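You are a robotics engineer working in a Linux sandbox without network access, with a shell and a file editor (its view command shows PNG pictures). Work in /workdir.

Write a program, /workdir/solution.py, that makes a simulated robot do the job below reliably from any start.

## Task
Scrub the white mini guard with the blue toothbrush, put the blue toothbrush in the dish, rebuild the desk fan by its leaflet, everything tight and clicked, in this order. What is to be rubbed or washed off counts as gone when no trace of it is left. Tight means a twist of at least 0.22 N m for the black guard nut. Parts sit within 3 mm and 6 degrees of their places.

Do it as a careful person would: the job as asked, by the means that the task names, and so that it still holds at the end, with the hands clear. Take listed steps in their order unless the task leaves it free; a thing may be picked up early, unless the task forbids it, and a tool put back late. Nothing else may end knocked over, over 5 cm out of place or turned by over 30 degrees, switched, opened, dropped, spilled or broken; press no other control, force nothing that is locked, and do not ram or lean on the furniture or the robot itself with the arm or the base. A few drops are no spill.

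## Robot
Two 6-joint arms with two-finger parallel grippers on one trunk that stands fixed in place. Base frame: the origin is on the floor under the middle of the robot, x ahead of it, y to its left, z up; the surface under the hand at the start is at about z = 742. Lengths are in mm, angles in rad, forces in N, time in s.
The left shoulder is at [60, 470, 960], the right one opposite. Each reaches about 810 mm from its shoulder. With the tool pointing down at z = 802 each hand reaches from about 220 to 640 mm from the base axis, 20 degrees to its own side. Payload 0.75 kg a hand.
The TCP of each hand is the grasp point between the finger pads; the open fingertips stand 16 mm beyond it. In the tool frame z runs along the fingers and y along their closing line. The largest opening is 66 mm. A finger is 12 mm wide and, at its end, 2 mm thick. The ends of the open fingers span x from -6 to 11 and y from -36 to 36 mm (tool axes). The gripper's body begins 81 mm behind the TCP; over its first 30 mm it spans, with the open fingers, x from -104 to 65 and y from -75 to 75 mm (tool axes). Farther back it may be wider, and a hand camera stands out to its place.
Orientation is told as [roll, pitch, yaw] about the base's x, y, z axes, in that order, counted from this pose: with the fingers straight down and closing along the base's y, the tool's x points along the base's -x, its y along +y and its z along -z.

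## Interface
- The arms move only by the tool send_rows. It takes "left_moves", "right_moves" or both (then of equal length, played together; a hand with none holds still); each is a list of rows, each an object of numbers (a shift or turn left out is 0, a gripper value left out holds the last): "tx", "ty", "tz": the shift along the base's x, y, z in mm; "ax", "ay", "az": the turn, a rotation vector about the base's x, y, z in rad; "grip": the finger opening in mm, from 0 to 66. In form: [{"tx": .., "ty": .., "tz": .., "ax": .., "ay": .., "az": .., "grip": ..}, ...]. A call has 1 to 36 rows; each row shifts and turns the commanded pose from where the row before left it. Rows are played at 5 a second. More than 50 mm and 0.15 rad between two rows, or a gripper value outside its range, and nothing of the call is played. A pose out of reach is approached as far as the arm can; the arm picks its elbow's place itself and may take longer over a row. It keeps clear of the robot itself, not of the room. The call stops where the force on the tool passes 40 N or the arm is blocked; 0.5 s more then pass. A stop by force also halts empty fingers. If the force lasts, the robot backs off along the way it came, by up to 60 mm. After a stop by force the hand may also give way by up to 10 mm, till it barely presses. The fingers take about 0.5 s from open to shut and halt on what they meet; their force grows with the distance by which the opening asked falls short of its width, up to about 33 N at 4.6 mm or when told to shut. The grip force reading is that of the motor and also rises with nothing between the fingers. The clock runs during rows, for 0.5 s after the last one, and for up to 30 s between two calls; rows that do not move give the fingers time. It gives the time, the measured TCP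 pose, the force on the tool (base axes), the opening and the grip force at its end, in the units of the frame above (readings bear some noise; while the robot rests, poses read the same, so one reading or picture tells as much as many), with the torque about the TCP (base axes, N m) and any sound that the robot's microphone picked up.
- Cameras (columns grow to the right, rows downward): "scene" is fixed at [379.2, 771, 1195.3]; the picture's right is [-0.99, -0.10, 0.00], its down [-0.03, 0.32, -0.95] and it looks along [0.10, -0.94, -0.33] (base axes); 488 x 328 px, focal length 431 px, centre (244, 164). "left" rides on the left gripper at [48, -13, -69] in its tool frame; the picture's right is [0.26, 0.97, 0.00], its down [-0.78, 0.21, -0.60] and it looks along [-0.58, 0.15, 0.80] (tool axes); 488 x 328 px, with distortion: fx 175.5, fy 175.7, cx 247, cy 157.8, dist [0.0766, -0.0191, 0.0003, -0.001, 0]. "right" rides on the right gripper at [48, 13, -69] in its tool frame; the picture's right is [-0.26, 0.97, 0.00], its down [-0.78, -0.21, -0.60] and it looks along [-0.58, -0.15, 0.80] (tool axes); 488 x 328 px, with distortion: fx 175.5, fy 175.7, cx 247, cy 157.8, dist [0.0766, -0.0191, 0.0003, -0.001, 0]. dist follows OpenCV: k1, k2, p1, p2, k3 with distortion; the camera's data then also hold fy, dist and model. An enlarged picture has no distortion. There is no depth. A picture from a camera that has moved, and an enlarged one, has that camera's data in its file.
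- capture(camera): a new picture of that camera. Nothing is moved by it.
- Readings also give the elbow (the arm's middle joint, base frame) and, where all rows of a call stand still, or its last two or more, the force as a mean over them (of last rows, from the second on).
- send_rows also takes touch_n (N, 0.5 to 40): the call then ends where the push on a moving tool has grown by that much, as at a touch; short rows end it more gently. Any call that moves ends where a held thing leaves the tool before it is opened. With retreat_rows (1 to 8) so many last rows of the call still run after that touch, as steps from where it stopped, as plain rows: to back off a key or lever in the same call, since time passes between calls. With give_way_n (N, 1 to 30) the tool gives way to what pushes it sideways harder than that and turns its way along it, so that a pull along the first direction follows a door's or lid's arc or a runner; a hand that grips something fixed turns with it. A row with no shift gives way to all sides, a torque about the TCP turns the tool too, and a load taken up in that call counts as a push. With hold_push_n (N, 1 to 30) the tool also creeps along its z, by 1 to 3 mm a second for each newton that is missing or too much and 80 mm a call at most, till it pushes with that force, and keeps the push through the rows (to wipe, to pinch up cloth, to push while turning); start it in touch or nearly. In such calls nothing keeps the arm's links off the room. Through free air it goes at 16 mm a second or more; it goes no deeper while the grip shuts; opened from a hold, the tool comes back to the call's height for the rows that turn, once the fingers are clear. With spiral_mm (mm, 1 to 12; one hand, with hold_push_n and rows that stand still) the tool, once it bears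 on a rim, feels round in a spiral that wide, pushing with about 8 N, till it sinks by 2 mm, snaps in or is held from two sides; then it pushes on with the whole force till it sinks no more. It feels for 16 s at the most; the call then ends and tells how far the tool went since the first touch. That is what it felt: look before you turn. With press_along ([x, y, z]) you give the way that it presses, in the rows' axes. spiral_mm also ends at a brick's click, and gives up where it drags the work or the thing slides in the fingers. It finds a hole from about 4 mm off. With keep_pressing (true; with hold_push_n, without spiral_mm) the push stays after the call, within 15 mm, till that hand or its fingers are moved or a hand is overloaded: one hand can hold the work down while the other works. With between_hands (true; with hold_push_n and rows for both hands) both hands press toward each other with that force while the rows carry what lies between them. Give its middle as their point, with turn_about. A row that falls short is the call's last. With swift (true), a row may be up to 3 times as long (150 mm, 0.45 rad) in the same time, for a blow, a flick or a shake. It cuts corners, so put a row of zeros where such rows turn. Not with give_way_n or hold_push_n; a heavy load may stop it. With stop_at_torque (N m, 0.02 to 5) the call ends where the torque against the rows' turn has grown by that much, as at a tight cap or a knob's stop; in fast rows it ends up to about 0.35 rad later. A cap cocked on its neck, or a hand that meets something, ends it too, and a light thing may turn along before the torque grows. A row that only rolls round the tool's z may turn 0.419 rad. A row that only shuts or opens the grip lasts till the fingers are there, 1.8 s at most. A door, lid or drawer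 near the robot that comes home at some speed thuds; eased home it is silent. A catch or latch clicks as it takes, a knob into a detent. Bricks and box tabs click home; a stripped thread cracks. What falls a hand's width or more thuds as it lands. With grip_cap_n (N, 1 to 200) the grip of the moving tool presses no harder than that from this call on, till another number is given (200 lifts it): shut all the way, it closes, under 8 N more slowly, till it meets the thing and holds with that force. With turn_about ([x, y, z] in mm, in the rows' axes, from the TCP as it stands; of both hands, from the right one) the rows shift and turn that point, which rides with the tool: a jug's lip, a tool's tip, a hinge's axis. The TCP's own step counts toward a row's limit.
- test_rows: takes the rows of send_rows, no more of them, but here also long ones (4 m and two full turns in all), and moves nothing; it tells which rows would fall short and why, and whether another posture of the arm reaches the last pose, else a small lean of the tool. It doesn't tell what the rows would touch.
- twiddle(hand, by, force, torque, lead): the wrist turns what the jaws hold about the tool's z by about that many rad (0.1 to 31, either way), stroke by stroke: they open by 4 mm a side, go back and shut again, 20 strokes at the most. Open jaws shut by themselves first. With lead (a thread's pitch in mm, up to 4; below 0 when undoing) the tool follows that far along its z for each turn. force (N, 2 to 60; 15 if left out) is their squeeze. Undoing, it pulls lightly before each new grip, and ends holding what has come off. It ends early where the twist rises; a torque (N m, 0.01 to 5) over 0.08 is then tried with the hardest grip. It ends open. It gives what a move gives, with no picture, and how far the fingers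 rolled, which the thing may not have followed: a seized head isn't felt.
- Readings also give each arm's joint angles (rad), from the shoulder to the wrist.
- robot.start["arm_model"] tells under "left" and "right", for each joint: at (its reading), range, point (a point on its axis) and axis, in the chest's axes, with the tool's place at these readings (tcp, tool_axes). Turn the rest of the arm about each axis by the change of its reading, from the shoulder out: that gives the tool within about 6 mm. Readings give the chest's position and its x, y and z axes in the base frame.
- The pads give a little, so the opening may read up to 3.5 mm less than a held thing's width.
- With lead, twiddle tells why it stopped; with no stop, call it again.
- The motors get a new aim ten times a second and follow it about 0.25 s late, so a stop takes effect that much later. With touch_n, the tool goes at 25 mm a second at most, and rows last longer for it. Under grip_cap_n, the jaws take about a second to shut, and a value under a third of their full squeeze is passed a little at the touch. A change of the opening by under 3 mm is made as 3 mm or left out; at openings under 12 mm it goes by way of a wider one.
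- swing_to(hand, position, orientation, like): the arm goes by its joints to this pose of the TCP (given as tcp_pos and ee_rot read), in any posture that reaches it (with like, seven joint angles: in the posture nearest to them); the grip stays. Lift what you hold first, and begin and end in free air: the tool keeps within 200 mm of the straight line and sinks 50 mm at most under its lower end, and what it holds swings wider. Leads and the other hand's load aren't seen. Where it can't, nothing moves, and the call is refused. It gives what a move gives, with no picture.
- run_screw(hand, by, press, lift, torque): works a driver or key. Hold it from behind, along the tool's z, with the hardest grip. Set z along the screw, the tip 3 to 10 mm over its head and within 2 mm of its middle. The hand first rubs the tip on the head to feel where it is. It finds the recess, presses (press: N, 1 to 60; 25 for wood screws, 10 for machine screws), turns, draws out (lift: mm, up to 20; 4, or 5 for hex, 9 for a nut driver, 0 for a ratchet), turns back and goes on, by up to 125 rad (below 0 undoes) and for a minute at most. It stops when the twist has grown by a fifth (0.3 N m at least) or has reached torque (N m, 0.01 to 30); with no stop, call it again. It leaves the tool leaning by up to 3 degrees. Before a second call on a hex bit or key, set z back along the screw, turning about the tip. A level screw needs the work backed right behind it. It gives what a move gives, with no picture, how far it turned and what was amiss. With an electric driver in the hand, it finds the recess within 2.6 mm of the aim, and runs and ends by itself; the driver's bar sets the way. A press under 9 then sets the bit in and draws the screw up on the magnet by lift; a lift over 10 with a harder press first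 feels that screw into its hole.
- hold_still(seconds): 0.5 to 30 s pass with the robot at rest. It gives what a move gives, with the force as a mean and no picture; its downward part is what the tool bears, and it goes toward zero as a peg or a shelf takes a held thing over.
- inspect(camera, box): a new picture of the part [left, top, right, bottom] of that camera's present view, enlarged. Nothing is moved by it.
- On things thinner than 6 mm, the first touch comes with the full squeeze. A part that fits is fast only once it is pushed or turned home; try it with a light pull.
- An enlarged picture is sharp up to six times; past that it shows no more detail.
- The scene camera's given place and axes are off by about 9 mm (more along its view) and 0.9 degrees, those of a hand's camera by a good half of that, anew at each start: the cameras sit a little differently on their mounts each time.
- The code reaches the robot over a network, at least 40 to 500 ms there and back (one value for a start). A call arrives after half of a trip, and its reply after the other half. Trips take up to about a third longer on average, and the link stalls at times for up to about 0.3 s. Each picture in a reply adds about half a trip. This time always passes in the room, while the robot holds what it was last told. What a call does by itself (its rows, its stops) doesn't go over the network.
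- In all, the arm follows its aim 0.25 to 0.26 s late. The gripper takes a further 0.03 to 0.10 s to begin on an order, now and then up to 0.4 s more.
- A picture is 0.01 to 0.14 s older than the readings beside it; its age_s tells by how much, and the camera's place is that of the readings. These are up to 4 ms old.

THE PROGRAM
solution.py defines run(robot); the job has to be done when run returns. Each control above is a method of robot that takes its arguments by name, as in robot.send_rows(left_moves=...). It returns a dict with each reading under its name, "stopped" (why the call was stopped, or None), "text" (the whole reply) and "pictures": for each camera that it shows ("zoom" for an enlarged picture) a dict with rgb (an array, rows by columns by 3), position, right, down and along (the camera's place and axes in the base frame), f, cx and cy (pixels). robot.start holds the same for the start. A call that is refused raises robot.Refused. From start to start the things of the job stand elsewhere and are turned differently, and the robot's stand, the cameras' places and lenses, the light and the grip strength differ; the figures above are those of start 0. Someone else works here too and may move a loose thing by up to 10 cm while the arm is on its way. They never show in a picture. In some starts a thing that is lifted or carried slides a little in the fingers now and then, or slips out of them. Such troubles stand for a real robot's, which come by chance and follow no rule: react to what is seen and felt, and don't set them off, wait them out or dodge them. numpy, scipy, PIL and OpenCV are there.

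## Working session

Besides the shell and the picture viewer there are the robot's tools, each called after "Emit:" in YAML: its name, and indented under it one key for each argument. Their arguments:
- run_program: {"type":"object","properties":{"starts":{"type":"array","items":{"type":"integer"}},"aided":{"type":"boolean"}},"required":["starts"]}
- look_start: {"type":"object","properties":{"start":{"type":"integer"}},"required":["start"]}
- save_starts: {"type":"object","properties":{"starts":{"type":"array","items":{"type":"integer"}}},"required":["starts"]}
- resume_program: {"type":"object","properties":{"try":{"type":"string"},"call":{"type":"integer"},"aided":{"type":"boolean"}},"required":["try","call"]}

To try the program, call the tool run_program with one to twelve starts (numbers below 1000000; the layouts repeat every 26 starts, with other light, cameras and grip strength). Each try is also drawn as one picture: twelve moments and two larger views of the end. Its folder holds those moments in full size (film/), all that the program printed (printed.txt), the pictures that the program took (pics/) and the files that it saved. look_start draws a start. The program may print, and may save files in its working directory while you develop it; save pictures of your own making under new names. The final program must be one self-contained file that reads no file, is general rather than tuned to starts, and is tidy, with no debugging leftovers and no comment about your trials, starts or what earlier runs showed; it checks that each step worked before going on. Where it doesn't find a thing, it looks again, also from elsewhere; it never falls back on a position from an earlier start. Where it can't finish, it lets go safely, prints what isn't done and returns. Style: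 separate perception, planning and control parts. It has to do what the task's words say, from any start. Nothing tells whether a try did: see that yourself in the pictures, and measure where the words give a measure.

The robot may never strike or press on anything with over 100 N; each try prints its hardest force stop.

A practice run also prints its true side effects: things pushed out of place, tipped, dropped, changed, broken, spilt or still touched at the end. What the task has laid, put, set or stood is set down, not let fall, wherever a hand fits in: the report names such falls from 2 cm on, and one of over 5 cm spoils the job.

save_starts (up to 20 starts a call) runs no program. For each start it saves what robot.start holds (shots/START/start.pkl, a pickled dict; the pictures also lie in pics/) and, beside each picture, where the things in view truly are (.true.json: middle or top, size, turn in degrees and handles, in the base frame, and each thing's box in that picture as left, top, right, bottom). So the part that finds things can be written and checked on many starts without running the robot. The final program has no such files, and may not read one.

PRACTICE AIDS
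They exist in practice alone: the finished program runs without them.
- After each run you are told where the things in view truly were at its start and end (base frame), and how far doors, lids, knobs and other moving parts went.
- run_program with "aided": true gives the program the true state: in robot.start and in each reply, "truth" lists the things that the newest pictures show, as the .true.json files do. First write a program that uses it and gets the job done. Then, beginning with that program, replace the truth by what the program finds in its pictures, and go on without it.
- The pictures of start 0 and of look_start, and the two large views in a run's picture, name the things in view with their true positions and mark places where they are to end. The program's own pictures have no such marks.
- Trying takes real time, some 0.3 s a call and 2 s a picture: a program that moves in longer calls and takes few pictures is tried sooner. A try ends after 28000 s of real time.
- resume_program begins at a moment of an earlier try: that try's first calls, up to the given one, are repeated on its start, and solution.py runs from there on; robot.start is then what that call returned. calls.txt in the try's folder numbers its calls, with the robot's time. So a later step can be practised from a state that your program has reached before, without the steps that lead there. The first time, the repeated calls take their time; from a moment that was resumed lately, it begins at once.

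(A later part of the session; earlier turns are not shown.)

Emit:
run_program:
  starts: [69,147,251,277,134,238,237,263,47,231,235,241]

```text
start 69: the program ran to its end; ended at 3133 s after 1930 calls; force stops 0; side effects: none; picture: runs/074_start69/film.png
truly, at the start (base frame, mm): blue toothbrush middle [536.0, -195.0, 759.0], turned 180.0 degrees; white mini guard middle [403.0, 223.0, 769.0], turned 101.0 degrees; dish top [325.0, -71.0, 746.0], turned -90.0 degrees; teal front guard middle [675.0, -61.0, 765.0], turned -180.0 degrees; black guard nut middle [585.0, 302.0, 749.0], turned 90.0 degrees; yellow impeller middle [687.0, 193.0, 762.0], turned 110.0 degrees; orange rim cap middle [473.0, 62.0, 750.0], turned -20.0 degrees; orange rim cap middle [405.0, 56.0, 750.0], turned -76.0 degrees; dish middle [325.0, -71.0, 748.0], turned -90.0 degrees; yellow shaft cap middle [368.0, 401.0, 753.0], turned 90.0 degrees; brass thumb nut middle [315.0, 400.0, 749.0], turned 90.0 degrees; rotor middle [565.0, 421.0, 820.0], turned 90.0 degrees; front motor shield middle [450.0, 431.0, 756.0], turned -90.0 degrees; white thermal fuse middle [368.0, 456.0, 754.0], turned -90.0 degrees; brass thumb nut middle [315.0, 452.0, 749.0], turned 90.0 degrees; drilled block middle [565.0, 421.0, 764.0], turned 90.0 degrees
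truly, at the end (base frame, mm): blue toothbrush middle [336.0, -66.0, 752.0], turned 85.0 degrees; white mini guard middle [445.0, -46.0, 864.0], turned 89.0 degrees; dish top [325.0, -71.0, 746.0], turned -90.0 degrees; teal front guard middle [444.0, -45.0, 898.0], turned -90.0 degrees; black guard nut middle [445.0, -46.0, 846.0], turned 4.0 degrees; yellow impeller middle [449.0, -44.0, 877.0], turned 80.0 degrees; orange rim cap middle [613.0, 155.0, 750.0], turned -109.0 degrees; orange rim cap middle [558.0, -47.0, 887.0], turned -149.0 degrees; brass thumb nut middle [315.0, 452.0, 749.0], turned 90.0 degrees; brass thumb nut middle [315.0, 400.0, 749.0], turned 90.0 degrees; white thermal fuse middle [368.0, 456.0, 754.0], turned -90.0 degrees; brass thumb nut middle [315.0, 504.0, 749.0], turned 90.0 degrees; yellow shaft cap middle [368.0, 401.0, 753.0], turned 90.0 degrees; black capacitor middle [377.0, 518.0, 757.0], turned -90.0 degrees; brass thumb nut middle [315.0, 556.0, 749.0], turned 90.0 degrees; front motor shield middle [450.0, 431.0, 756.0], turned -90.0 degrees

start 147: the program ran to its end; ended at 1463 s after 898 calls; force stops 0; side effects: none; picture: runs/074_start147/film.png
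truly, at the start (base frame, mm): blue toothbrush middle [536.0, -195.0, 759.0], turned 180.0 degrees; white mini guard middle [403.0, 223.0, 769.0], turned 101.0 degrees; dish top [325.0, -71.0, 746.0], turned -90.0 degrees; teal front guard middle [675.0, -61.0, 765.0], turned -180.0 degrees; black guard nut middle [585.0, 302.0, 749.0], turned 90.0 degrees; yellow impeller middle [687.0, 193.0, 762.0], turned 110.0 degrees; orange rim cap middle [473.0, 62.0, 750.0], turned -20.0 degrees; orange rim cap middle [405.0, 56.0, 750.0], turned -76.0 degrees; dish middle [325.0, -71.0, 748.0], turned -90.0 degrees; brush rest middle [507.0, -195.0, 752.0], turned -90.0 degrees; brown lead middle [493.0, -336.0, 751.0]; brass thumb nut middle [315.0, 400.0, 749.0], turned 90.0 degrees; yellow shaft cap middle [368.0, 401.0, 753.0], turned 90.0 degrees
truly, at the end (base frame, mm): blue toothbrush middle [336.0, -69.0, 752.0], turned 85.0 degrees; white mini guard middle [445.0, -45.0, 864.0], turned 90.0 degrees; dish top [325.0, -71.0, 746.0], turned -90.0 degrees; teal front guard middle [446.0, -45.0, 898.0], turned -90.0 degrees; black guard nut middle [445.0, -46.0, 846.0], turned 15.0 degrees; yellow impeller middle [449.0, -44.0, 877.0], turned 80.0 degrees; orange rim cap middle [332.0, -45.0, 887.0], turned 39.0 degrees; orange rim cap middle [558.0, -45.0, 887.0], turned -151.0 degrees; brass thumb nut middle [315.0, 452.0, 749.0], turned 90.0 degrees; brass thumb nut middle [315.0, 400.0, 749.0], turned 90.0 degrees; white thermal fuse middle [368.0, 456.0, 754.0], turned -90.0 degrees; yellow shaft cap middle [368.0, 401.0, 753.0], turned 90.0 degrees; black capacitor middle [377.0, 518.0, 757.0], turned -90.0 degrees; front motor shield middle [450.0,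 431.0, 756.0], turned -90.0 degrees; rotor middle [565.0, 421.0, 820.0], turned 90.0 degrees; brown lead middle [493.0, -336.0, 751.0]

start 251: the program ran to its end; ended at 1684 s after 1132 calls; force stops 0; side effects: none; picture: runs/074_start251/film.png
truly, at the start (base frame, mm): blue toothbrush middle [536.0, -195.0, 759.0], turned 180.0 degrees; white mini guard middle [403.0, 223.0, 769.0], turned 101.0 degrees; dish top [325.0, -71.0, 746.0], turned -90.0 degrees; teal front guard middle [675.0, -61.0, 765.0], turned -180.0 degrees; black guard nut middle [585.0, 302.0, 749.0], turned 90.0 degrees; yellow impeller middle [687.0, 193.0, 762.0], turned 110.0 degrees; orange rim cap middle [473.0, 62.0, 750.0], turned -20.0 degrees; orange rim cap middle [405.0, 56.0, 750.0], turned -76.0 degrees; dish middle [325.0, -71.0, 748.0], turned -90.0 degrees; brush rest middle [507.0, -195.0, 752.0], turned -90.0 degrees; yellow shaft cap middle [368.0, 401.0, 753.0], turned 90.0 degrees; brass thumb nut middle [315.0, 400.0, 749.0], turned 90.0 degrees; rotor middle [565.0, 421.0, 820.0], turned 90.0 degrees; front motor shield middle [450.0, 431.0, 756.0], turned -90.0 degrees; white thermal fuse middle [368.0, 456.0, 754.0], turned -90.0 degrees; brass thumb nut middle [315.0, 452.0, 749.0], turned 90.0 degrees
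truly, at the end (base frame, mm): blue toothbrush middle [334.0, -69.0, 752.0], turned 84.0 degrees; white mini guard middle [446.0, -46.0, 864.0], turned -90.0 degrees; dish top [325.0, -71.0, 746.0], turned -90.0 degrees; teal front guard middle [445.0, -45.0, 898.0], turned -90.0 degrees; black guard nut middle [445.0, -46.0, 846.0], turned 8.0 degrees; yellow impeller middle [449.0, -44.0, 877.0], turned 80.0 degrees; orange rim cap middle [559.0, -45.0, 887.0], turned -101.0 degrees; orange rim cap middle [333.0, -46.0, 887.0], turned -101.0 degrees; brass thumb nut middle [315.0, 400.0, 749.0], turned 90.0 degrees; yellow shaft cap middle [368.0, 401.0, 753.0], turned 90.0 degrees; brown plug middle [475.0, -429.0, 770.0], turned 90.0 degrees; front motor shield middle [450.0, 431.0, 756.0], turned -90.0 degrees; brown plug middle [511.0, -429.0, 770.0], turned 90.0 degrees; brown lead middle [493.0, -336.0, 751.0]; blue plug middle [547.0, -429.0, 770.0], turned 90.0 degrees; rotor middle [565.0, 421.0, 820.0], turned 90.0 degrees

start 277: the program ran to its end; ended at 1530 s after 1032 calls; force stops 0; side effects: none; picture: runs/074_start277/film.png
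truly, at the start (base frame, mm): blue toothbrush middle [536.0, -195.0, 759.0], turned 180.0 degrees; white mini guard middle [403.0, 223.0, 769.0], turned 101.0 degrees; dish top [325.0, -71.0, 746.0], turned -90.0 degrees; teal front guard middle [675.0, -61.0, 765.0], turned -180.0 degrees; black guard nut middle [585.0, 302.0, 749.0], turned 90.0 degrees; yellow impeller middle [687.0, 193.0, 762.0], turned 110.0 degrees; orange rim cap middle [473.0, 62.0, 750.0], turned -20.0 degrees; orange rim cap middle [405.0, 56.0, 750.0], turned -76.0 degrees; dish middle [325.0, -71.0, 748.0], turned -90.0 degrees; brush rest middle [507.0, -195.0, 752.0], turned -90.0 degrees; brass thumb nut middle [315.0, 400.0, 749.0], turned 90.0 degrees; yellow shaft cap middle [368.0, 401.0, 753.0], turned 90.0 degrees; brown lead middle [493.0, -336.0, 751.0]; brass thumb nut middle [315.0, 452.0, 749.0], turned 90.0 degrees; white thermal fuse middle [368.0, 456.0, 754.0], turned -90.0 degrees; front motor shield middle [450.0, 431.0, 756.0], turned -90.0 degrees
truly, at the end (base frame, mm): blue toothbrush middle [334.0, -66.0, 752.0], turned 86.0 degrees; white mini guard middle [446.0, -45.0, 864.0], turned 90.0 degrees; dish top [325.0, -71.0, 746.0], turned -90.0 degrees; teal front guard middle [446.0, -46.0, 898.0], turned -90.0 degrees; black guard nut middle [445.0, -46.0, 846.0], turned -158.0 degrees; yellow impeller middle [449.0, -44.0, 877.0], turned 80.0 degrees; orange rim cap middle [333.0, -45.0, 887.0], turned 27.0 degrees; orange rim cap middle [559.0, -46.0, 887.0], turned -158.0 degrees; brass thumb nut middle [315.0, 452.0, 749.0], turned 90.0 degrees; brass thumb nut middle [315.0, 400.0, 749.0], turned 90.0 degrees; white thermal fuse middle [368.0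, 456.0, 754.0], turned -90.0 degrees; yellow shaft cap middle [368.0, 401.0, 753.0], turned 90.0 degrees; front motor shield middle [450.0, 431.0, 756.0], turned -90.0 degrees; brown plug middle [475.0, -429.0, 770.0], turned 90.0 degrees; brown plug middle [511.0, -429.0, 770.0], turned 90.0 degrees; rotor middle [565.0, 421.0, 820.0], turned 90.0 degrees

start 134: the program ran to its end; ended at 644 s after 622 calls; force stops 0; side effects: none; picture: runs/074_start134/film.png
truly, at the start (base frame, mm): blue toothbrush middle [527.0, -200.0, 759.0], turned 179.0 degrees; white mini guard middle [430.0, 225.0, 769.0], turned -91.0 degrees; dish top [325.0, -71.0, 746.0], turned -90.0 degrees; teal front guard middle [662.0, -58.0, 765.0], turned 179.0 degrees; black guard nut middle [607.0, 334.0, 749.0], turned -54.0 degrees; yellow impeller middle [658.0, 193.0, 762.0], turned 97.0 degrees; orange rim cap middle [455.0, 91.0, 750.0], turned -166.0 degrees; orange rim cap middle [675.0, 315.0, 750.0], turned -115.0 degrees; dish middle [325.0, -71.0, 748.0], turned -90.0 degrees; brush rest middle [498.0, -199.0, 752.0], turned -91.0 degrees; yellow shaft cap middle [368.0, 401.0, 753.0], turned 90.0 degrees; brass thumb nut middle [315.0, 400.0, 749.0], turned 90.0 degrees; brass thumb nut middle [315.0, 452.0, 749.0], turned 90.0 degrees; white thermal fuse middle [368.0, 456.0, 754.0], turned -90.0 degrees; front motor shield middle [450.0, 431.0, 756.0], turned -90.0 degrees; rotor middle [565.0, 421.0, 820.0], turned 90.0 degrees
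truly, at the end (base frame, mm): blue toothbrush middle [527.0, -200.0, 759.0], turned 179.0 degrees; white mini guard middle [430.0, 225.0, 769.0], turned -91.0 degrees; dish top [325.0, -71.0, 746.0], turned -90.0 degrees; teal front guard middle [662.0, -58.0, 765.0], turned 179.0 degrees; black guard nut middle [607.0, 334.0, 749.0], turned -54.0 degrees; yellow impeller middle [658.0, 193.0, 762.0], turned 97.0 degrees; orange rim cap middle [455.0, 91.0, 750.0], turned -166.0 degrees; orange rim cap middle [675.0, 315.0, 750.0], turned -115.0 degrees; brass thumb nut middle [315.0, 452.0, 749.0], turned 90.0 degrees; brass thumb nut middle [315.0, 400.0, 749.0], turned 90.0 degrees; white thermal fuse middle [368.0, 456.0, 754.0], turned -90.0 degrees; brass thumb nut middle [315.0, 504.0, 749.0], turned 90.0 degrees; yellow shaft cap middle [368.0, 401.0, 753.0], turned 90.0 degrees; black capacitor middle [377.0, 518.0, 757.0], turned -90.0 degrees; brass thumb nut middle [315.0, 556.0, 749.0], turned 90.0 degrees; brown plug middle [475.0, -429.0, 770.0], turned 90.0 degrees

start 238: the program ran to its end; ended at 1802 s after 1014 calls; force stops 3, the hardest at 64 N; side effects: none; picture: runs/074_start238/film.png
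truly, at the start (base frame, mm): blue toothbrush middle [528.0, -199.0, 759.0], turned 179.0 degrees; white mini guard middle [430.0, 225.0, 769.0], turned -91.0 degrees; dish top [325.0, -71.0, 746.0], turned -90.0 degrees; teal front guard middle [662.0, -57.0, 765.0], turned 179.0 degrees; black guard nut middle [607.0, 334.0, 749.0], turned -54.0 degrees; yellow impeller middle [658.0, 193.0, 762.0], turned 97.0 degrees; orange rim cap middle [455.0, 91.0, 750.0], turned -166.0 degrees; orange rim cap middle [675.0, 315.0, 750.0], turned -115.0 degrees; dish middle [325.0, -71.0, 748.0], turned -90.0 degrees; brush rest middle [498.0, -199.0, 752.0], turned -91.0 degrees; brass thumb nut middle [315.0, 400.0, 749.0], turned 90.0 degrees; yellow shaft cap middle [368.0, 401.0, 753.0], turned 90.0 degrees; brass thumb nut middle [315.0, 452.0, 749.0], turned 90.0 degrees; white thermal fuse middle [368.0, 456.0, 754.0], turned -90.0 degrees; front motor shield middle [450.0, 431.0, 756.0], turned -90.0 degrees; brown lead middle [493.0, -336.0, 751.0]
truly, at the end (base frame, mm): blue toothbrush middle [338.0, -68.0, 752.0], turned 85.0 degrees; white mini guard middle [446.0, -46.0, 864.0], turned -89.0 degrees; dish top [325.0, -71.0, 746.0], turned -90.0 degrees; teal front guard middle [445.0, -46.0, 898.0], turned -89.0 degrees; black guard nut middle [445.0, -46.0, 846.0], turned -123.0 degrees; yellow impeller middle [449.0, -44.0, 877.0], turned 66.0 degrees; orange rim cap middle [333.0, -48.0, 887.0], turned -77.0 degrees; orange rim cap middle [559.0, -44.0, 887.0], turned 78.0 degrees; brass thumb nut middle [315.0, 452.0, 749.0], turned 90.0 degrees; white thermal fuse middle [368.0, 456.0, 754.0], turned -90.0 degrees; brass thumb nut middle [315.0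, 400.0, 749.0], turned 90.0 degrees; yellow shaft cap middle [368.0, 401.0, 753.0], turned 90.0 degrees; black capacitor middle [377.0, 518.0, 757.0], turned -90.0 degrees; brown plug middle [475.0, -429.0, 770.0], turned 90.0 degrees; front motor shield middle [450.0, 431.0, 756.0], turned -90.0 degrees; blue bearing cover middle [380.0, 604.0, 754.0], turned 90.0 degrees

start 237: the program ran to its end; ended at 1653 s after 784 calls; force stops 0; side effects: none; picture: runs/074_start237/film.png
truly, at the start (base frame, mm): blue toothbrush middle [512.0, -199.0, 759.0], turned -180.0 degrees; white mini guard middle [416.0, 224.0, 769.0], turned -7.0 degrees; dish top [325.0, -71.0, 746.0], turned -90.0 degrees; teal front guard middle [675.0, -61.0, 765.0], turned -180.0 degrees; black guard nut middle [604.0, 319.0, 749.0], turned 92.0 degrees; yellow impeller middle [687.0, 193.0, 762.0], turned 110.0 degrees; orange rim cap middle [490.0, 57.0, 750.0], turned 98.0 degrees; orange rim cap middle [438.0, -129.0, 750.0], turned 83.0 degrees; dish middle [325.0, -71.0, 748.0], turned -90.0 degrees; yellow shaft cap middle [368.0, 401.0, 753.0], turned 90.0 degrees; rotor middle [565.0, 421.0, 820.0], turned 90.0 degrees; front motor shield middle [450.0, 431.0, 756.0], turned -90.0 degrees; brass thumb nut middle [315.0, 400.0, 749.0], turned 90.0 degrees; white thermal fuse middle [368.0, 456.0, 754.0], turned -90.0 degrees; drilled block middle [565.0, 421.0, 764.0], turned 90.0 degrees; brass thumb nut middle [315.0, 452.0, 749.0], turned 90.0 degrees
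truly, at the end (base frame, mm): blue toothbrush middle [330.0, -67.0, 752.0], turned 87.0 degrees; white mini guard middle [445.0, -45.0, 864.0], turned -90.0 degrees; dish top [325.0, -71.0, 746.0], turned -90.0 degrees; teal front guard middle [445.0, -45.0, 898.0], turned -89.0 degrees; black guard nut middle [445.0, -46.0, 846.0], turned -23.0 degrees; yellow impeller middle [449.0, -43.0, 877.0], turned 80.0 degrees; orange rim cap middle [332.0, -46.0, 887.0], turned 123.0 degrees; brass thumb nut middle [315.0, 400.0, 749.0], turned 90.0 degrees; yellow shaft cap middle [368.0, 401.0, 753.0], turned 90.0 degrees; front motor shield middle [450.0, 431.0, 756.0], turned -90.0 degrees; brown plug middle [475.0, -429.0, 770.0], turned 90.0 degrees; brown plug middle [511.0, -429.0, 770.0], turned 90.0 degrees; rotor middle [565.0, 421.0, 820.0], turned 90.0 degrees; brown lead middle [493.0, -336.0, 751.0]; blue plug middle [547.0, -429.0, 770.0], turned 90.0 degrees; drilled block middle [565.0, 421.0, 764.0], turned 90.0 degrees

start 263: the program ran to its end; ended at 1277 s after 832 calls; force stops 0; side effects: none; picture: runs/074_start263/film.png
truly, at the start (base frame, mm): blue toothbrush middle [512.0, -199.0, 759.0], turned -180.0 degrees; white mini guard middle [416.0, 224.0, 769.0], turned -7.0 degrees; dish top [325.0, -71.0, 746.0], turned -90.0 degrees; teal front guard middle [675.0, -61.0, 765.0], turned -180.0 degrees; black guard nut middle [604.0, 319.0, 749.0], turned 92.0 degrees; yellow impeller middle [687.0, 193.0, 762.0], turned 110.0 degrees; orange rim cap middle [490.0, 57.0, 750.0], turned 98.0 degrees; orange rim cap middle [438.0, -129.0, 750.0], turned 83.0 degrees; dish middle [325.0, -71.0, 748.0], turned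 -90.0 degrees; brush rest middle [483.0, -199.0, 752.0], turned -90.0 degrees; rotor middle [565.0, 421.0, 820.0], turned 90.0 degrees; yellow shaft cap middle [368.0, 401.0, 753.0], turned 90.0 degrees; front motor shield middle [450.0, 431.0, 756.0], turned -90.0 degrees; white thermal fuse middle [368.0, 456.0, 754.0], turned -90.0 degrees; brass thumb nut middle [315.0, 400.0, 749.0], turned 90.0 degrees; brass thumb nut middle [315.0, 452.0, 749.0], turned 90.0 degrees
truly, at the end (base frame, mm): blue toothbrush middle [336.0, -70.0, 752.0], turned 84.0 degrees; white mini guard middle [445.0, -46.0, 864.0], turned 90.0 degrees; dish top [325.0, -71.0, 746.0], turned -90.0 degrees; teal front guard middle [445.0, -46.0, 898.0], turned -90.0 degrees; black guard nut middle [445.0, -46.0, 846.0], turned -21.0 degrees; yellow impeller middle [449.0, -43.0, 877.0], turned 79.0 degrees; orange rim cap middle [332.0, -46.0, 887.0], turned 126.0 degrees; orange rim cap middle [558.0, -46.0, 887.0], turned 7.0 degrees; brass thumb nut middle [315.0, 400.0, 749.0], turned 90.0 degrees; yellow shaft cap middle [368.0, 401.0, 753.0], turned 90.0 degrees; front motor shield middle [450.0, 431.0, 756.0], turned -90.0 degrees; rotor middle [565.0, 421.0, 820.0], turned 90.0 degrees; brown lead middle [493.0, -336.0, 751.0]; rear motor frame middle [490.0, 616.0, 796.0], turned -90.0 degrees; drilled block middle [565.0, 421.0, 764.0], turned 90.0 degrees; blue lead middle [565.0, -335.0, 751.0]

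start 47: the program ran to its end; ended at 1608 s after 948 calls; force stops 0; side effects: none; picture: runs/074_start47/film.png
truly, at the start (base frame, mm): blue toothbrush middle [470.0, -199.0, 759.0], turned -171.0 degrees; white mini guard middle [410.0, 177.0, 769.0], turned -81.0 degrees; dish top [325.0, -121.0, 746.0], turned -90.0 degrees; teal front guard middle [675.0, -111.0, 765.0], turned -180.0 degrees; black guard nut middle [605.0, 262.0, 749.0], turned 88.0 degrees; yellow impeller middle [667.0, 122.0, 762.0], turned 108.0 degrees; orange rim cap middle [680.0, 313.0, 750.0], turned 97.0 degrees; orange rim cap middle [538.0, -61.0, 750.0], turned -43.0 degrees; dish middle [325.0, -121.0, 748.0], turned -90.0 degrees; brush rest middle [441.0, -204.0, 752.0], turned -81.0 degrees; brass thumb nut middle [315.0, 350.0, 749.0], turned 90.0 degrees; yellow shaft cap middle [368.0, 351.0, 753.0], turned 90.0 degrees; brass thumb nut middle [315.0, 402.0, 749.0], turned 90.0 degrees; white thermal fuse middle [368.0, 406.0, 754.0], turned -90.0 degrees; front motor shield middle [450.0, 381.0, 756.0], turned -90.0 degrees
truly, at the end (base frame, mm): blue toothbrush middle [335.0, -120.0, 752.0], turned 84.0 degrees; white mini guard middle [446.0, -96.0, 864.0], turned 91.0 degrees; dish top [325.0, -121.0, 746.0], turned -90.0 degrees; teal front guard middle [446.0, -96.0, 898.0], turned 91.0 degrees; yellow impeller middle [448.0, -93.0, 877.0], turned 85.0 degrees; orange rim cap middle [798.0, 307.0, 750.0], turned -67.0 degrees; orange rim cap middle [536.0, 44.0, 750.0], turned -67.0 degrees; rotor middle [565.0, 371.0, 820.0], turned 90.0 degrees; drilled block middle [565.0, 371.0, 764.0], turned 90.0 degrees; front motor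 shield middle [450.0, 381.0, 756.0], turned -90.0 degrees; fan motor leaflet middle [743.0, 566.0, 875.0], turned -90.0 degrees; brown plug middle [475.0, -479.0, 770.0], turned 90.0 degrees; desk fan leaflet middle [895.0, 24.0, 875.0], turned -90.0 degrees; brown plug middle [511.0, -479.0, 770.0], turned 90.0 degrees; brown lead middle [493.0, -386.0, 751.0]; blue plug middle [547.0, -479.0, 770.0], turned 90.0 degrees

start 231: the program ran to its end; ended at 1389 s after 838 calls; force stops 0; side effects: none; picture: runs/074_start231/film.png
truly, at the start (base frame, mm): blue toothbrush middle [469.0, -244.0, 759.0], turned 179.0 degrees; white mini guard middle [387.0, 156.0, 769.0], turned -87.0 degrees; dish top [325.0, -121.0, 746.0], turned -90.0 degrees; teal front guard middle [675.0, -111.0, 765.0], turned -180.0 degrees; black guard nut middle [651.0, 304.0, 749.0], turned 124.0 degrees; yellow impeller middle [633.0, 150.0, 762.0], turned -88.0 degrees; orange rim cap middle [538.0, -166.0, 750.0], turned 167.0 degrees; orange rim cap middle [426.0, -191.0, 750.0], turned -28.0 degrees; dish middle [325.0, -121.0, 748.0], turned -90.0 degrees; brush rest middle [440.0, -243.0, 752.0], turned -91.0 degrees; stator middle [460.0, 751.0, 763.0], turned -90.0 degrees; blue bearing cover middle [380.0, 554.0, 754.0], turned 90.0 degrees; brown lead middle [493.0, -386.0, 751.0]; brass thumb nut middle [315.0, 506.0, 749.0], turned 90.0 degrees; rear motor frame middle [490.0, 566.0, 796.0], turned -90.0 degrees; blue lead middle [565.0, -386.0, 751.0]
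truly, at the end (base frame, mm): blue toothbrush middle [328.0, -118.0, 752.0], turned 88.0 degrees; white mini guard middle [444.0, -95.0, 864.0], turned -90.0 degrees; dish top [325.0, -121.0, 746.0], turned -90.0 degrees; teal front guard middle [444.0, -95.0, 898.0], turned 90.0 degrees; black guard nut middle [445.0, -96.0, 846.0], turned -30.0 degrees; yellow impeller middle [441.0, -98.0, 877.0], turned -112.0 degrees; orange rim cap middle [331.0, -95.0, 887.0], turned -76.0 degrees; orange rim cap middle [557.0, -95.0, 887.0], turned -90.0 degrees; brass thumb nut middle [315.0, 350.0, 749.0], turned 90.0 degrees; yellow shaft cap middle [368.0, 351.0, 753.0], turned 90.0 degrees; blue bearing cover middle [380.0, 554.0, 754.0], turned 90.0 degrees; brown plug middle [475.0, -479.0, 770.0], turned 90.0 degrees; front motor shield middle [450.0, 381.0, 756.0], turned -90.0 degrees; brown plug middle [511.0, -479.0, 770.0], turned 90.0 degrees; brown lead middle [493.0, -386.0, 751.0]; rear motor frame middle [490.0, 566.0, 796.0], turned -90.0 degrees

start 235: the program ran to its end; ended at 1803 s after 993 calls; force stops 0; side effects: none; picture: runs/074_start235/film.png
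truly, at the start (base frame, mm): blue toothbrush middle [470.0, -243.0, 759.0], turned -178.0 degrees; white mini guard middle [409.0, 166.0, 769.0], turned -88.0 degrees; dish top [325.0, -121.0, 746.0], turned -90.0 degrees; teal front guard middle [675.0, -111.0, 765.0], turned -180.0 degrees; black guard nut middle [619.0, 303.0, 749.0], turned -3.0 degrees; yellow impeller middle [641.0, 184.0, 762.0], turned 90.0 degrees; orange rim cap middle [536.0, -181.0, 750.0], turned 6.0 degrees; orange rim cap middle [381.0, 24.0, 750.0], turned 11.0 degrees; rotor middle [565.0, 371.0, 820.0], turned 90.0 degrees; front motor shield middle [450.0, 381.0, 756.0], turned -90.0 degrees; yellow shaft cap middle [368.0, 351.0, 753.0], turned 90.0 degrees; drilled block middle [565.0, 371.0, 764.0], turned 90.0 degrees; white thermal fuse middle [368.0, 406.0, 754.0], turned -90.0 degrees; brass thumb nut middle [315.0, 350.0, 749.0], turned 90.0 degrees; brass thumb nut middle [315.0, 402.0, 749.0], turned 90.0 degrees; dish middle [325.0, -121.0, 748.0], turned -90.0 degrees
truly, at the end (base frame, mm): blue toothbrush middle [326.0, -117.0, 752.0], turned 88.0 degrees; white mini guard middle [445.0, -97.0, 864.0], turned 91.0 degrees; dish top [325.0, -121.0, 746.0], turned -90.0 degrees; teal front guard middle [445.0, -96.0, 898.0], turned 91.0 degrees; black guard nut middle [445.0, -96.0, 846.0], turned -150.0 degrees; yellow impeller middle [449.0, -95.0, 877.0], turned 64.0 degrees; orange rim cap middle [332.0, -98.0, 887.0], turned 175.0 degrees; orange rim cap middle [558.0, -95.0, 887.0], turned -54.0 degrees; brass thumb nut middle [315.0, 402.0, 749.0], turned 90.0 degrees; black capacitor middle [377.0, 468.0, 757.0], turned -90.0 degrees; white thermal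 fuse middle [368.0, 406.0, 754.0], turned -90.0 degrees; brass thumb nut middle [315.0, 350.0, 749.0], turned 90.0 degrees; yellow shaft cap middle [368.0, 351.0, 753.0], turned 90.0 degrees; blue bearing cover middle [380.0, 554.0, 754.0], turned 90.0 degrees; brown plug middle [475.0, -479.0, 770.0], turned 90.0 degrees; front motor shield middle [450.0, 381.0, 756.0], turned -90.0 degrees

start 241: the program ran to its end; ended at 1312 s after 821 calls; force stops 0; side effects: none; picture: runs/074_start241/film.png
truly, at the start (base frame, mm): blue toothbrush middle [520.0, -301.0, 759.0], turned -178.0 degrees; white mini guard middle [458.0, 44.0, 769.0], turned -91.0 degrees; dish top [375.0, -221.0, 746.0], turned -90.0 degrees; teal front guard middle [725.0, -211.0, 765.0], turned -180.0 degrees; black guard nut middle [545.0, 204.0, 749.0], turned 179.0 degrees; yellow impeller middle [703.0, 92.0, 762.0], turned -23.0 degrees; orange rim cap middle [561.0, -107.0, 750.0], turned 168.0 degrees; orange rim cap middle [592.0, -152.0, 750.0], turned -163.0 degrees; stator middle [510.0, 651.0, 763.0], turned -90.0 degrees; dish middle [375.0, -221.0, 748.0], turned -90.0 degrees; blue bearing cover middle [430.0, 454.0, 754.0], turned 90.0 degrees; rear motor frame middle [540.0, 466.0, 796.0], turned -90.0 degrees; brass thumb nut middle [365.0, 406.0, 749.0], turned 90.0 degrees; brush rest middle [491.0, -302.0, 752.0], turned -88.0 degrees; black capacitor middle [427.0, 368.0, 757.0], turned -90.0 degrees; brass thumb nut middle [365.0, 354.0, 749.0], turned 90.0 degrees
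truly, at the end (base frame, mm): blue toothbrush middle [384.0, -217.0, 752.0], turned 85.0 degrees; white mini guard middle [495.0, -195.0, 864.0], turned -90.0 degrees; dish top [375.0, -221.0, 746.0], turned -90.0 degrees; teal front guard middle [494.0, -195.0, 898.0], turned 91.0 degrees; black guard nut middle [495.0, -196.0, 846.0], turned 166.0 degrees; yellow impeller middle [491.0, -195.0, 877.0], turned -146.0 degrees; orange rim cap middle [382.0, -195.0, 887.0], turned -17.0 degrees; orange rim cap middle [608.0, -195.0, 887.0], turned 132.0 degrees; brass thumb nut middle [365.0, 406.0, 749.0], turned 90.0 degrees; brass thumb nut middle [365.0, 354.0, 749.0], turned 90.0 degrees; black capacitor middle [427.0, 368.0, 757.0], turned -90.0 degrees; brass thumb nut middle [365.0, 302.0, 749.0], turned 90.0 degrees; white thermal fuse middle [418.0, 306.0, 754.0], turned -90.0 degrees; brass thumb nut middle [365.0, 250.0, 749.0], turned 90.0 degrees; rear motor frame middle [540.0, 466.0, 796.0], turned -90.0 degrees; yellow shaft cap middle [418.0, 251.0, 753.0], turned 90.0 degrees
```

```bash
cd /workdir; wc -l src/*.py; cat src/38_bench.py
```

```text
    18 src/00_head.py
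   197 src/10_geometry.py
    40 src/12_solids.py
   222 src/20_views.py
   190 src/30_fit.py
   124 src/32_find.py
   247 src/35_parts.py
   130 src/38_bench.py
   395 src/50_plan.py
   265 src/60_arm.py
   316 src/70_hands.py
   348 src/80_job.py
  2492 total
# ======================================================================
# Perception: what lies where
# ======================================================================

@dataclasses.dataclass(eq=False)
class Thing:
    part: Part
    pose: np.ndarray = None
    came_from: np.ndarray = None
    lost: bool = False
    mounted: bool = False

    @property
    def middle(self):
        return apply(self.pose, 0.6 * self.part.height * UP)


def inside(area, points):
    return ((points[..., :2] > area[0]) & (points[..., :2] < area[1])).all(-1)


class Bench:
    """The things of the job, as they were last seen."""

    AREA = np.array([[200.0, -500.0], [870.0, 480.0]])

    def __init__(self):
        self.things = [Thing(part) for part in (MOTOR, WHITE_GUARD, TEAL_GUARD, IMPELLER, BRUSH, DISH, NUT, CAP, CAP)]
        self.motor, self.white, self.teal, self.impeller, self.brush, self.dish, self.nut, *self.caps = self.things
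        self.plane = np.array([0.0, 0.0, TABLE_Z])
        self.fixtures = np.array([ROBOT_STAND])
        self.brush_rest = None

    def floor(self, p):
        return self.plane @ [p[0] - 500, p[1], 1]

    def standing(self, p, yaw=0.0):
        return upright([p[0], p[1], self.floor(p)], yaw)

    def solids(self, *without):
        return np.vstack([self.fixtures] + [placed(t.part.solids, t.pose) for t in self.things
                                            if t.pose is not None and t not in without])

    def on_mat(self, points):
        return self.motor.pose is None or inside(self.motor.pose[:2, 3] + MAT, points)

    def behind_motor(self, eye, points):
        """Which of these points near the table the motor hides from an eye."""
        if self.motor.pose is None:
            return np.False_
        start, ray = points - self.motor.pose[:3, 3], eye - points
        passes = [norm((start + ray * (z - start[..., 2:]) / ray[..., 2:])[..., :2]) for z in (45, 70, MOTOR_TOP)]
        return (np.min(passes, axis=0) < 48) & (start[..., 2] < 30)

    def levelled(self, part, T):
        """A measured pose, made exactly level if the part lies on the mat."""
        foot = T @ inverse(part.lying)
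        on_mat = tilt_of(foot) < 0.03 + 1.5 / part.radius and abs(foot[2, 3] - self.floor(foot[:3, 3])) < 4
        return upright(foot[:3, 3], yaw_of(foot)) @ part.lying if on_mat else T

    def best_match(self, thing, matches, views, fitting):
        """The pose, of those where a thing's pattern matches, that its edges bear out best; None if there is none."""
        part, best, found = thing.part, 0.17, None
        twins = [t.pose for t in self.things if t.part is part and t is not thing and t.pose is not None]
        for score, guess in sorted(matches, key=lambda match: -match[0]):
            top = apply(guess, part.height * UP)
            if score > max(0.46, math.sqrt(best)) and gaps(top[None], self.fixtures).min() > -6:
                fit = fitting(guess, [view for view in views if not self.behind_motor(view.eye, top)] or views)
                worth = score ** 2 * part.rating(fit) * (part.rating(fit) > part.sure_fit)
                if worth > best and all(norm(difference(fit.pose, twin)[:3]) > 14 for twin in twins):
                    best, found = worth, fit.pose
        return found

    def find_again(self, thing, wide, narrow, area):
        """The pose in an area of a thing that may have been moved or dropped, even onto something; None if it isn't there."""
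        part, matches = thing.part, []
        pattern, rim = part.fallen_pattern or part.pattern, part.radius + 80
        for height in (0, 20, 45, 75, 105, 135):
            mosaic = Mosaic(wide, area[0] - rim, area[1] + rim, self.plane[2] + height, self.behind_motor)
            matches += mosaic.matches(pattern, part.yaws, 3 if height else 6, functools.partial(inside, area))
        matches = [home_in(pattern, guess, wide) for _, guess in sorted(matches, key=lambda match: -match[0])[:14]]
        matches = [(score, T @ part.lying) for score, T in matches]
        if isinstance(part, Guard):
            matches += [(fit.share, fit.pose) for fit in part.leaning_fits(self.motor.pose[:3, 3], narrow)]
        return self.best_match(thing, matches, narrow, functools.partial(part.fit_tumbled, floor=self.floor(area.mean(0))))

    def take_stock(self, wide, narrow):
        """Finds the things that are still missing in the views of a survey."""
        mosaic = Mosaic(wide, *self.AREA, self.plane[2], self.behind_motor)
        for thing in self.things:
            if thing.pose is None:
                matches = mosaic.matches(thing.part.pattern, thing.part.yaws, 12, self.on_mat)
                thing.pose = self.best_match(thing, matches, narrow, thing.part.fit_standing)
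        return [t for t in self.things if t.pose is None]

    def furnish(self):
        """Sets the table's plane and the fixed obstacles, once every thing has been found."""
        feet = np.array([t.pose[:3, 3] for t in (self.motor, self.white, self.teal, self.impeller, self.nut)])
        rows = np.vstack([np.column_stack([feet[:, :2] - [500, 0], np.ones(len(feet))]), 120 * np.eye(3)[:2]])
        self.plane = np.linalg.lstsq(rows, np.r_[feet[:, 2], 0, 0], rcond=None)[0]
        for thing in (self.nut, *self.caps):
            thing.pose = self.standing(thing.pose[:3, 3])
        self.brush_rest = self.brush.pose
        self.fixtures = np.vstack([ROBOT_STAND, placed(SURROUNDINGS, upright(self.motor.pose[:3, 3])),
                                   placed(BRUSH_REST, self.brush_rest)])


DUST_BINS, SPOT_WIDTH = 60, 6.7


def dustiness(view, guard):
    """For each of the white guard's spokes, how much its picture varies along it; NaN where it is hidden."""
    points = apply(guard, np.arange(45, 68, 0.5)[:, None, None] * spokes(12 * DUST_BINS) + 4 * UP)
    grey, seen = ndimage.uniform_filter(view.sample(view.log_colour, points).mean(-1), 2), view.shows(points)
    seen = seen[4:] & seen[:-4]
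    change, share = (x.mean(0).reshape(DUST_BINS, -1).mean(1) for x in (np.abs(grey[4:] - grey[:-4]) * seen, seen))
    return np.where(share > 0.3, change / np.maximum(share, 0.3), math.nan)


def dust_spots(levels, threshold):
    """Angles on the white guard at which to brush, spread over each dusty arc."""
    dusty = ndimage.median_filter(levels, 5, mode="wrap") > threshold
    first, spots = int(np.argmin(dusty)), []
    for arc, in ndimage.find_objects(ndimage.label(np.roll(dusty, -first))[0]):
        length = arc.stop - arc.start
        count = max(1, round(length / SPOT_WIDTH))
        spots += [(first + arc.start + length * (i + 0.5) / count) * 2 * math.pi / DUST_BINS for i in range(count)]
    return spots
```

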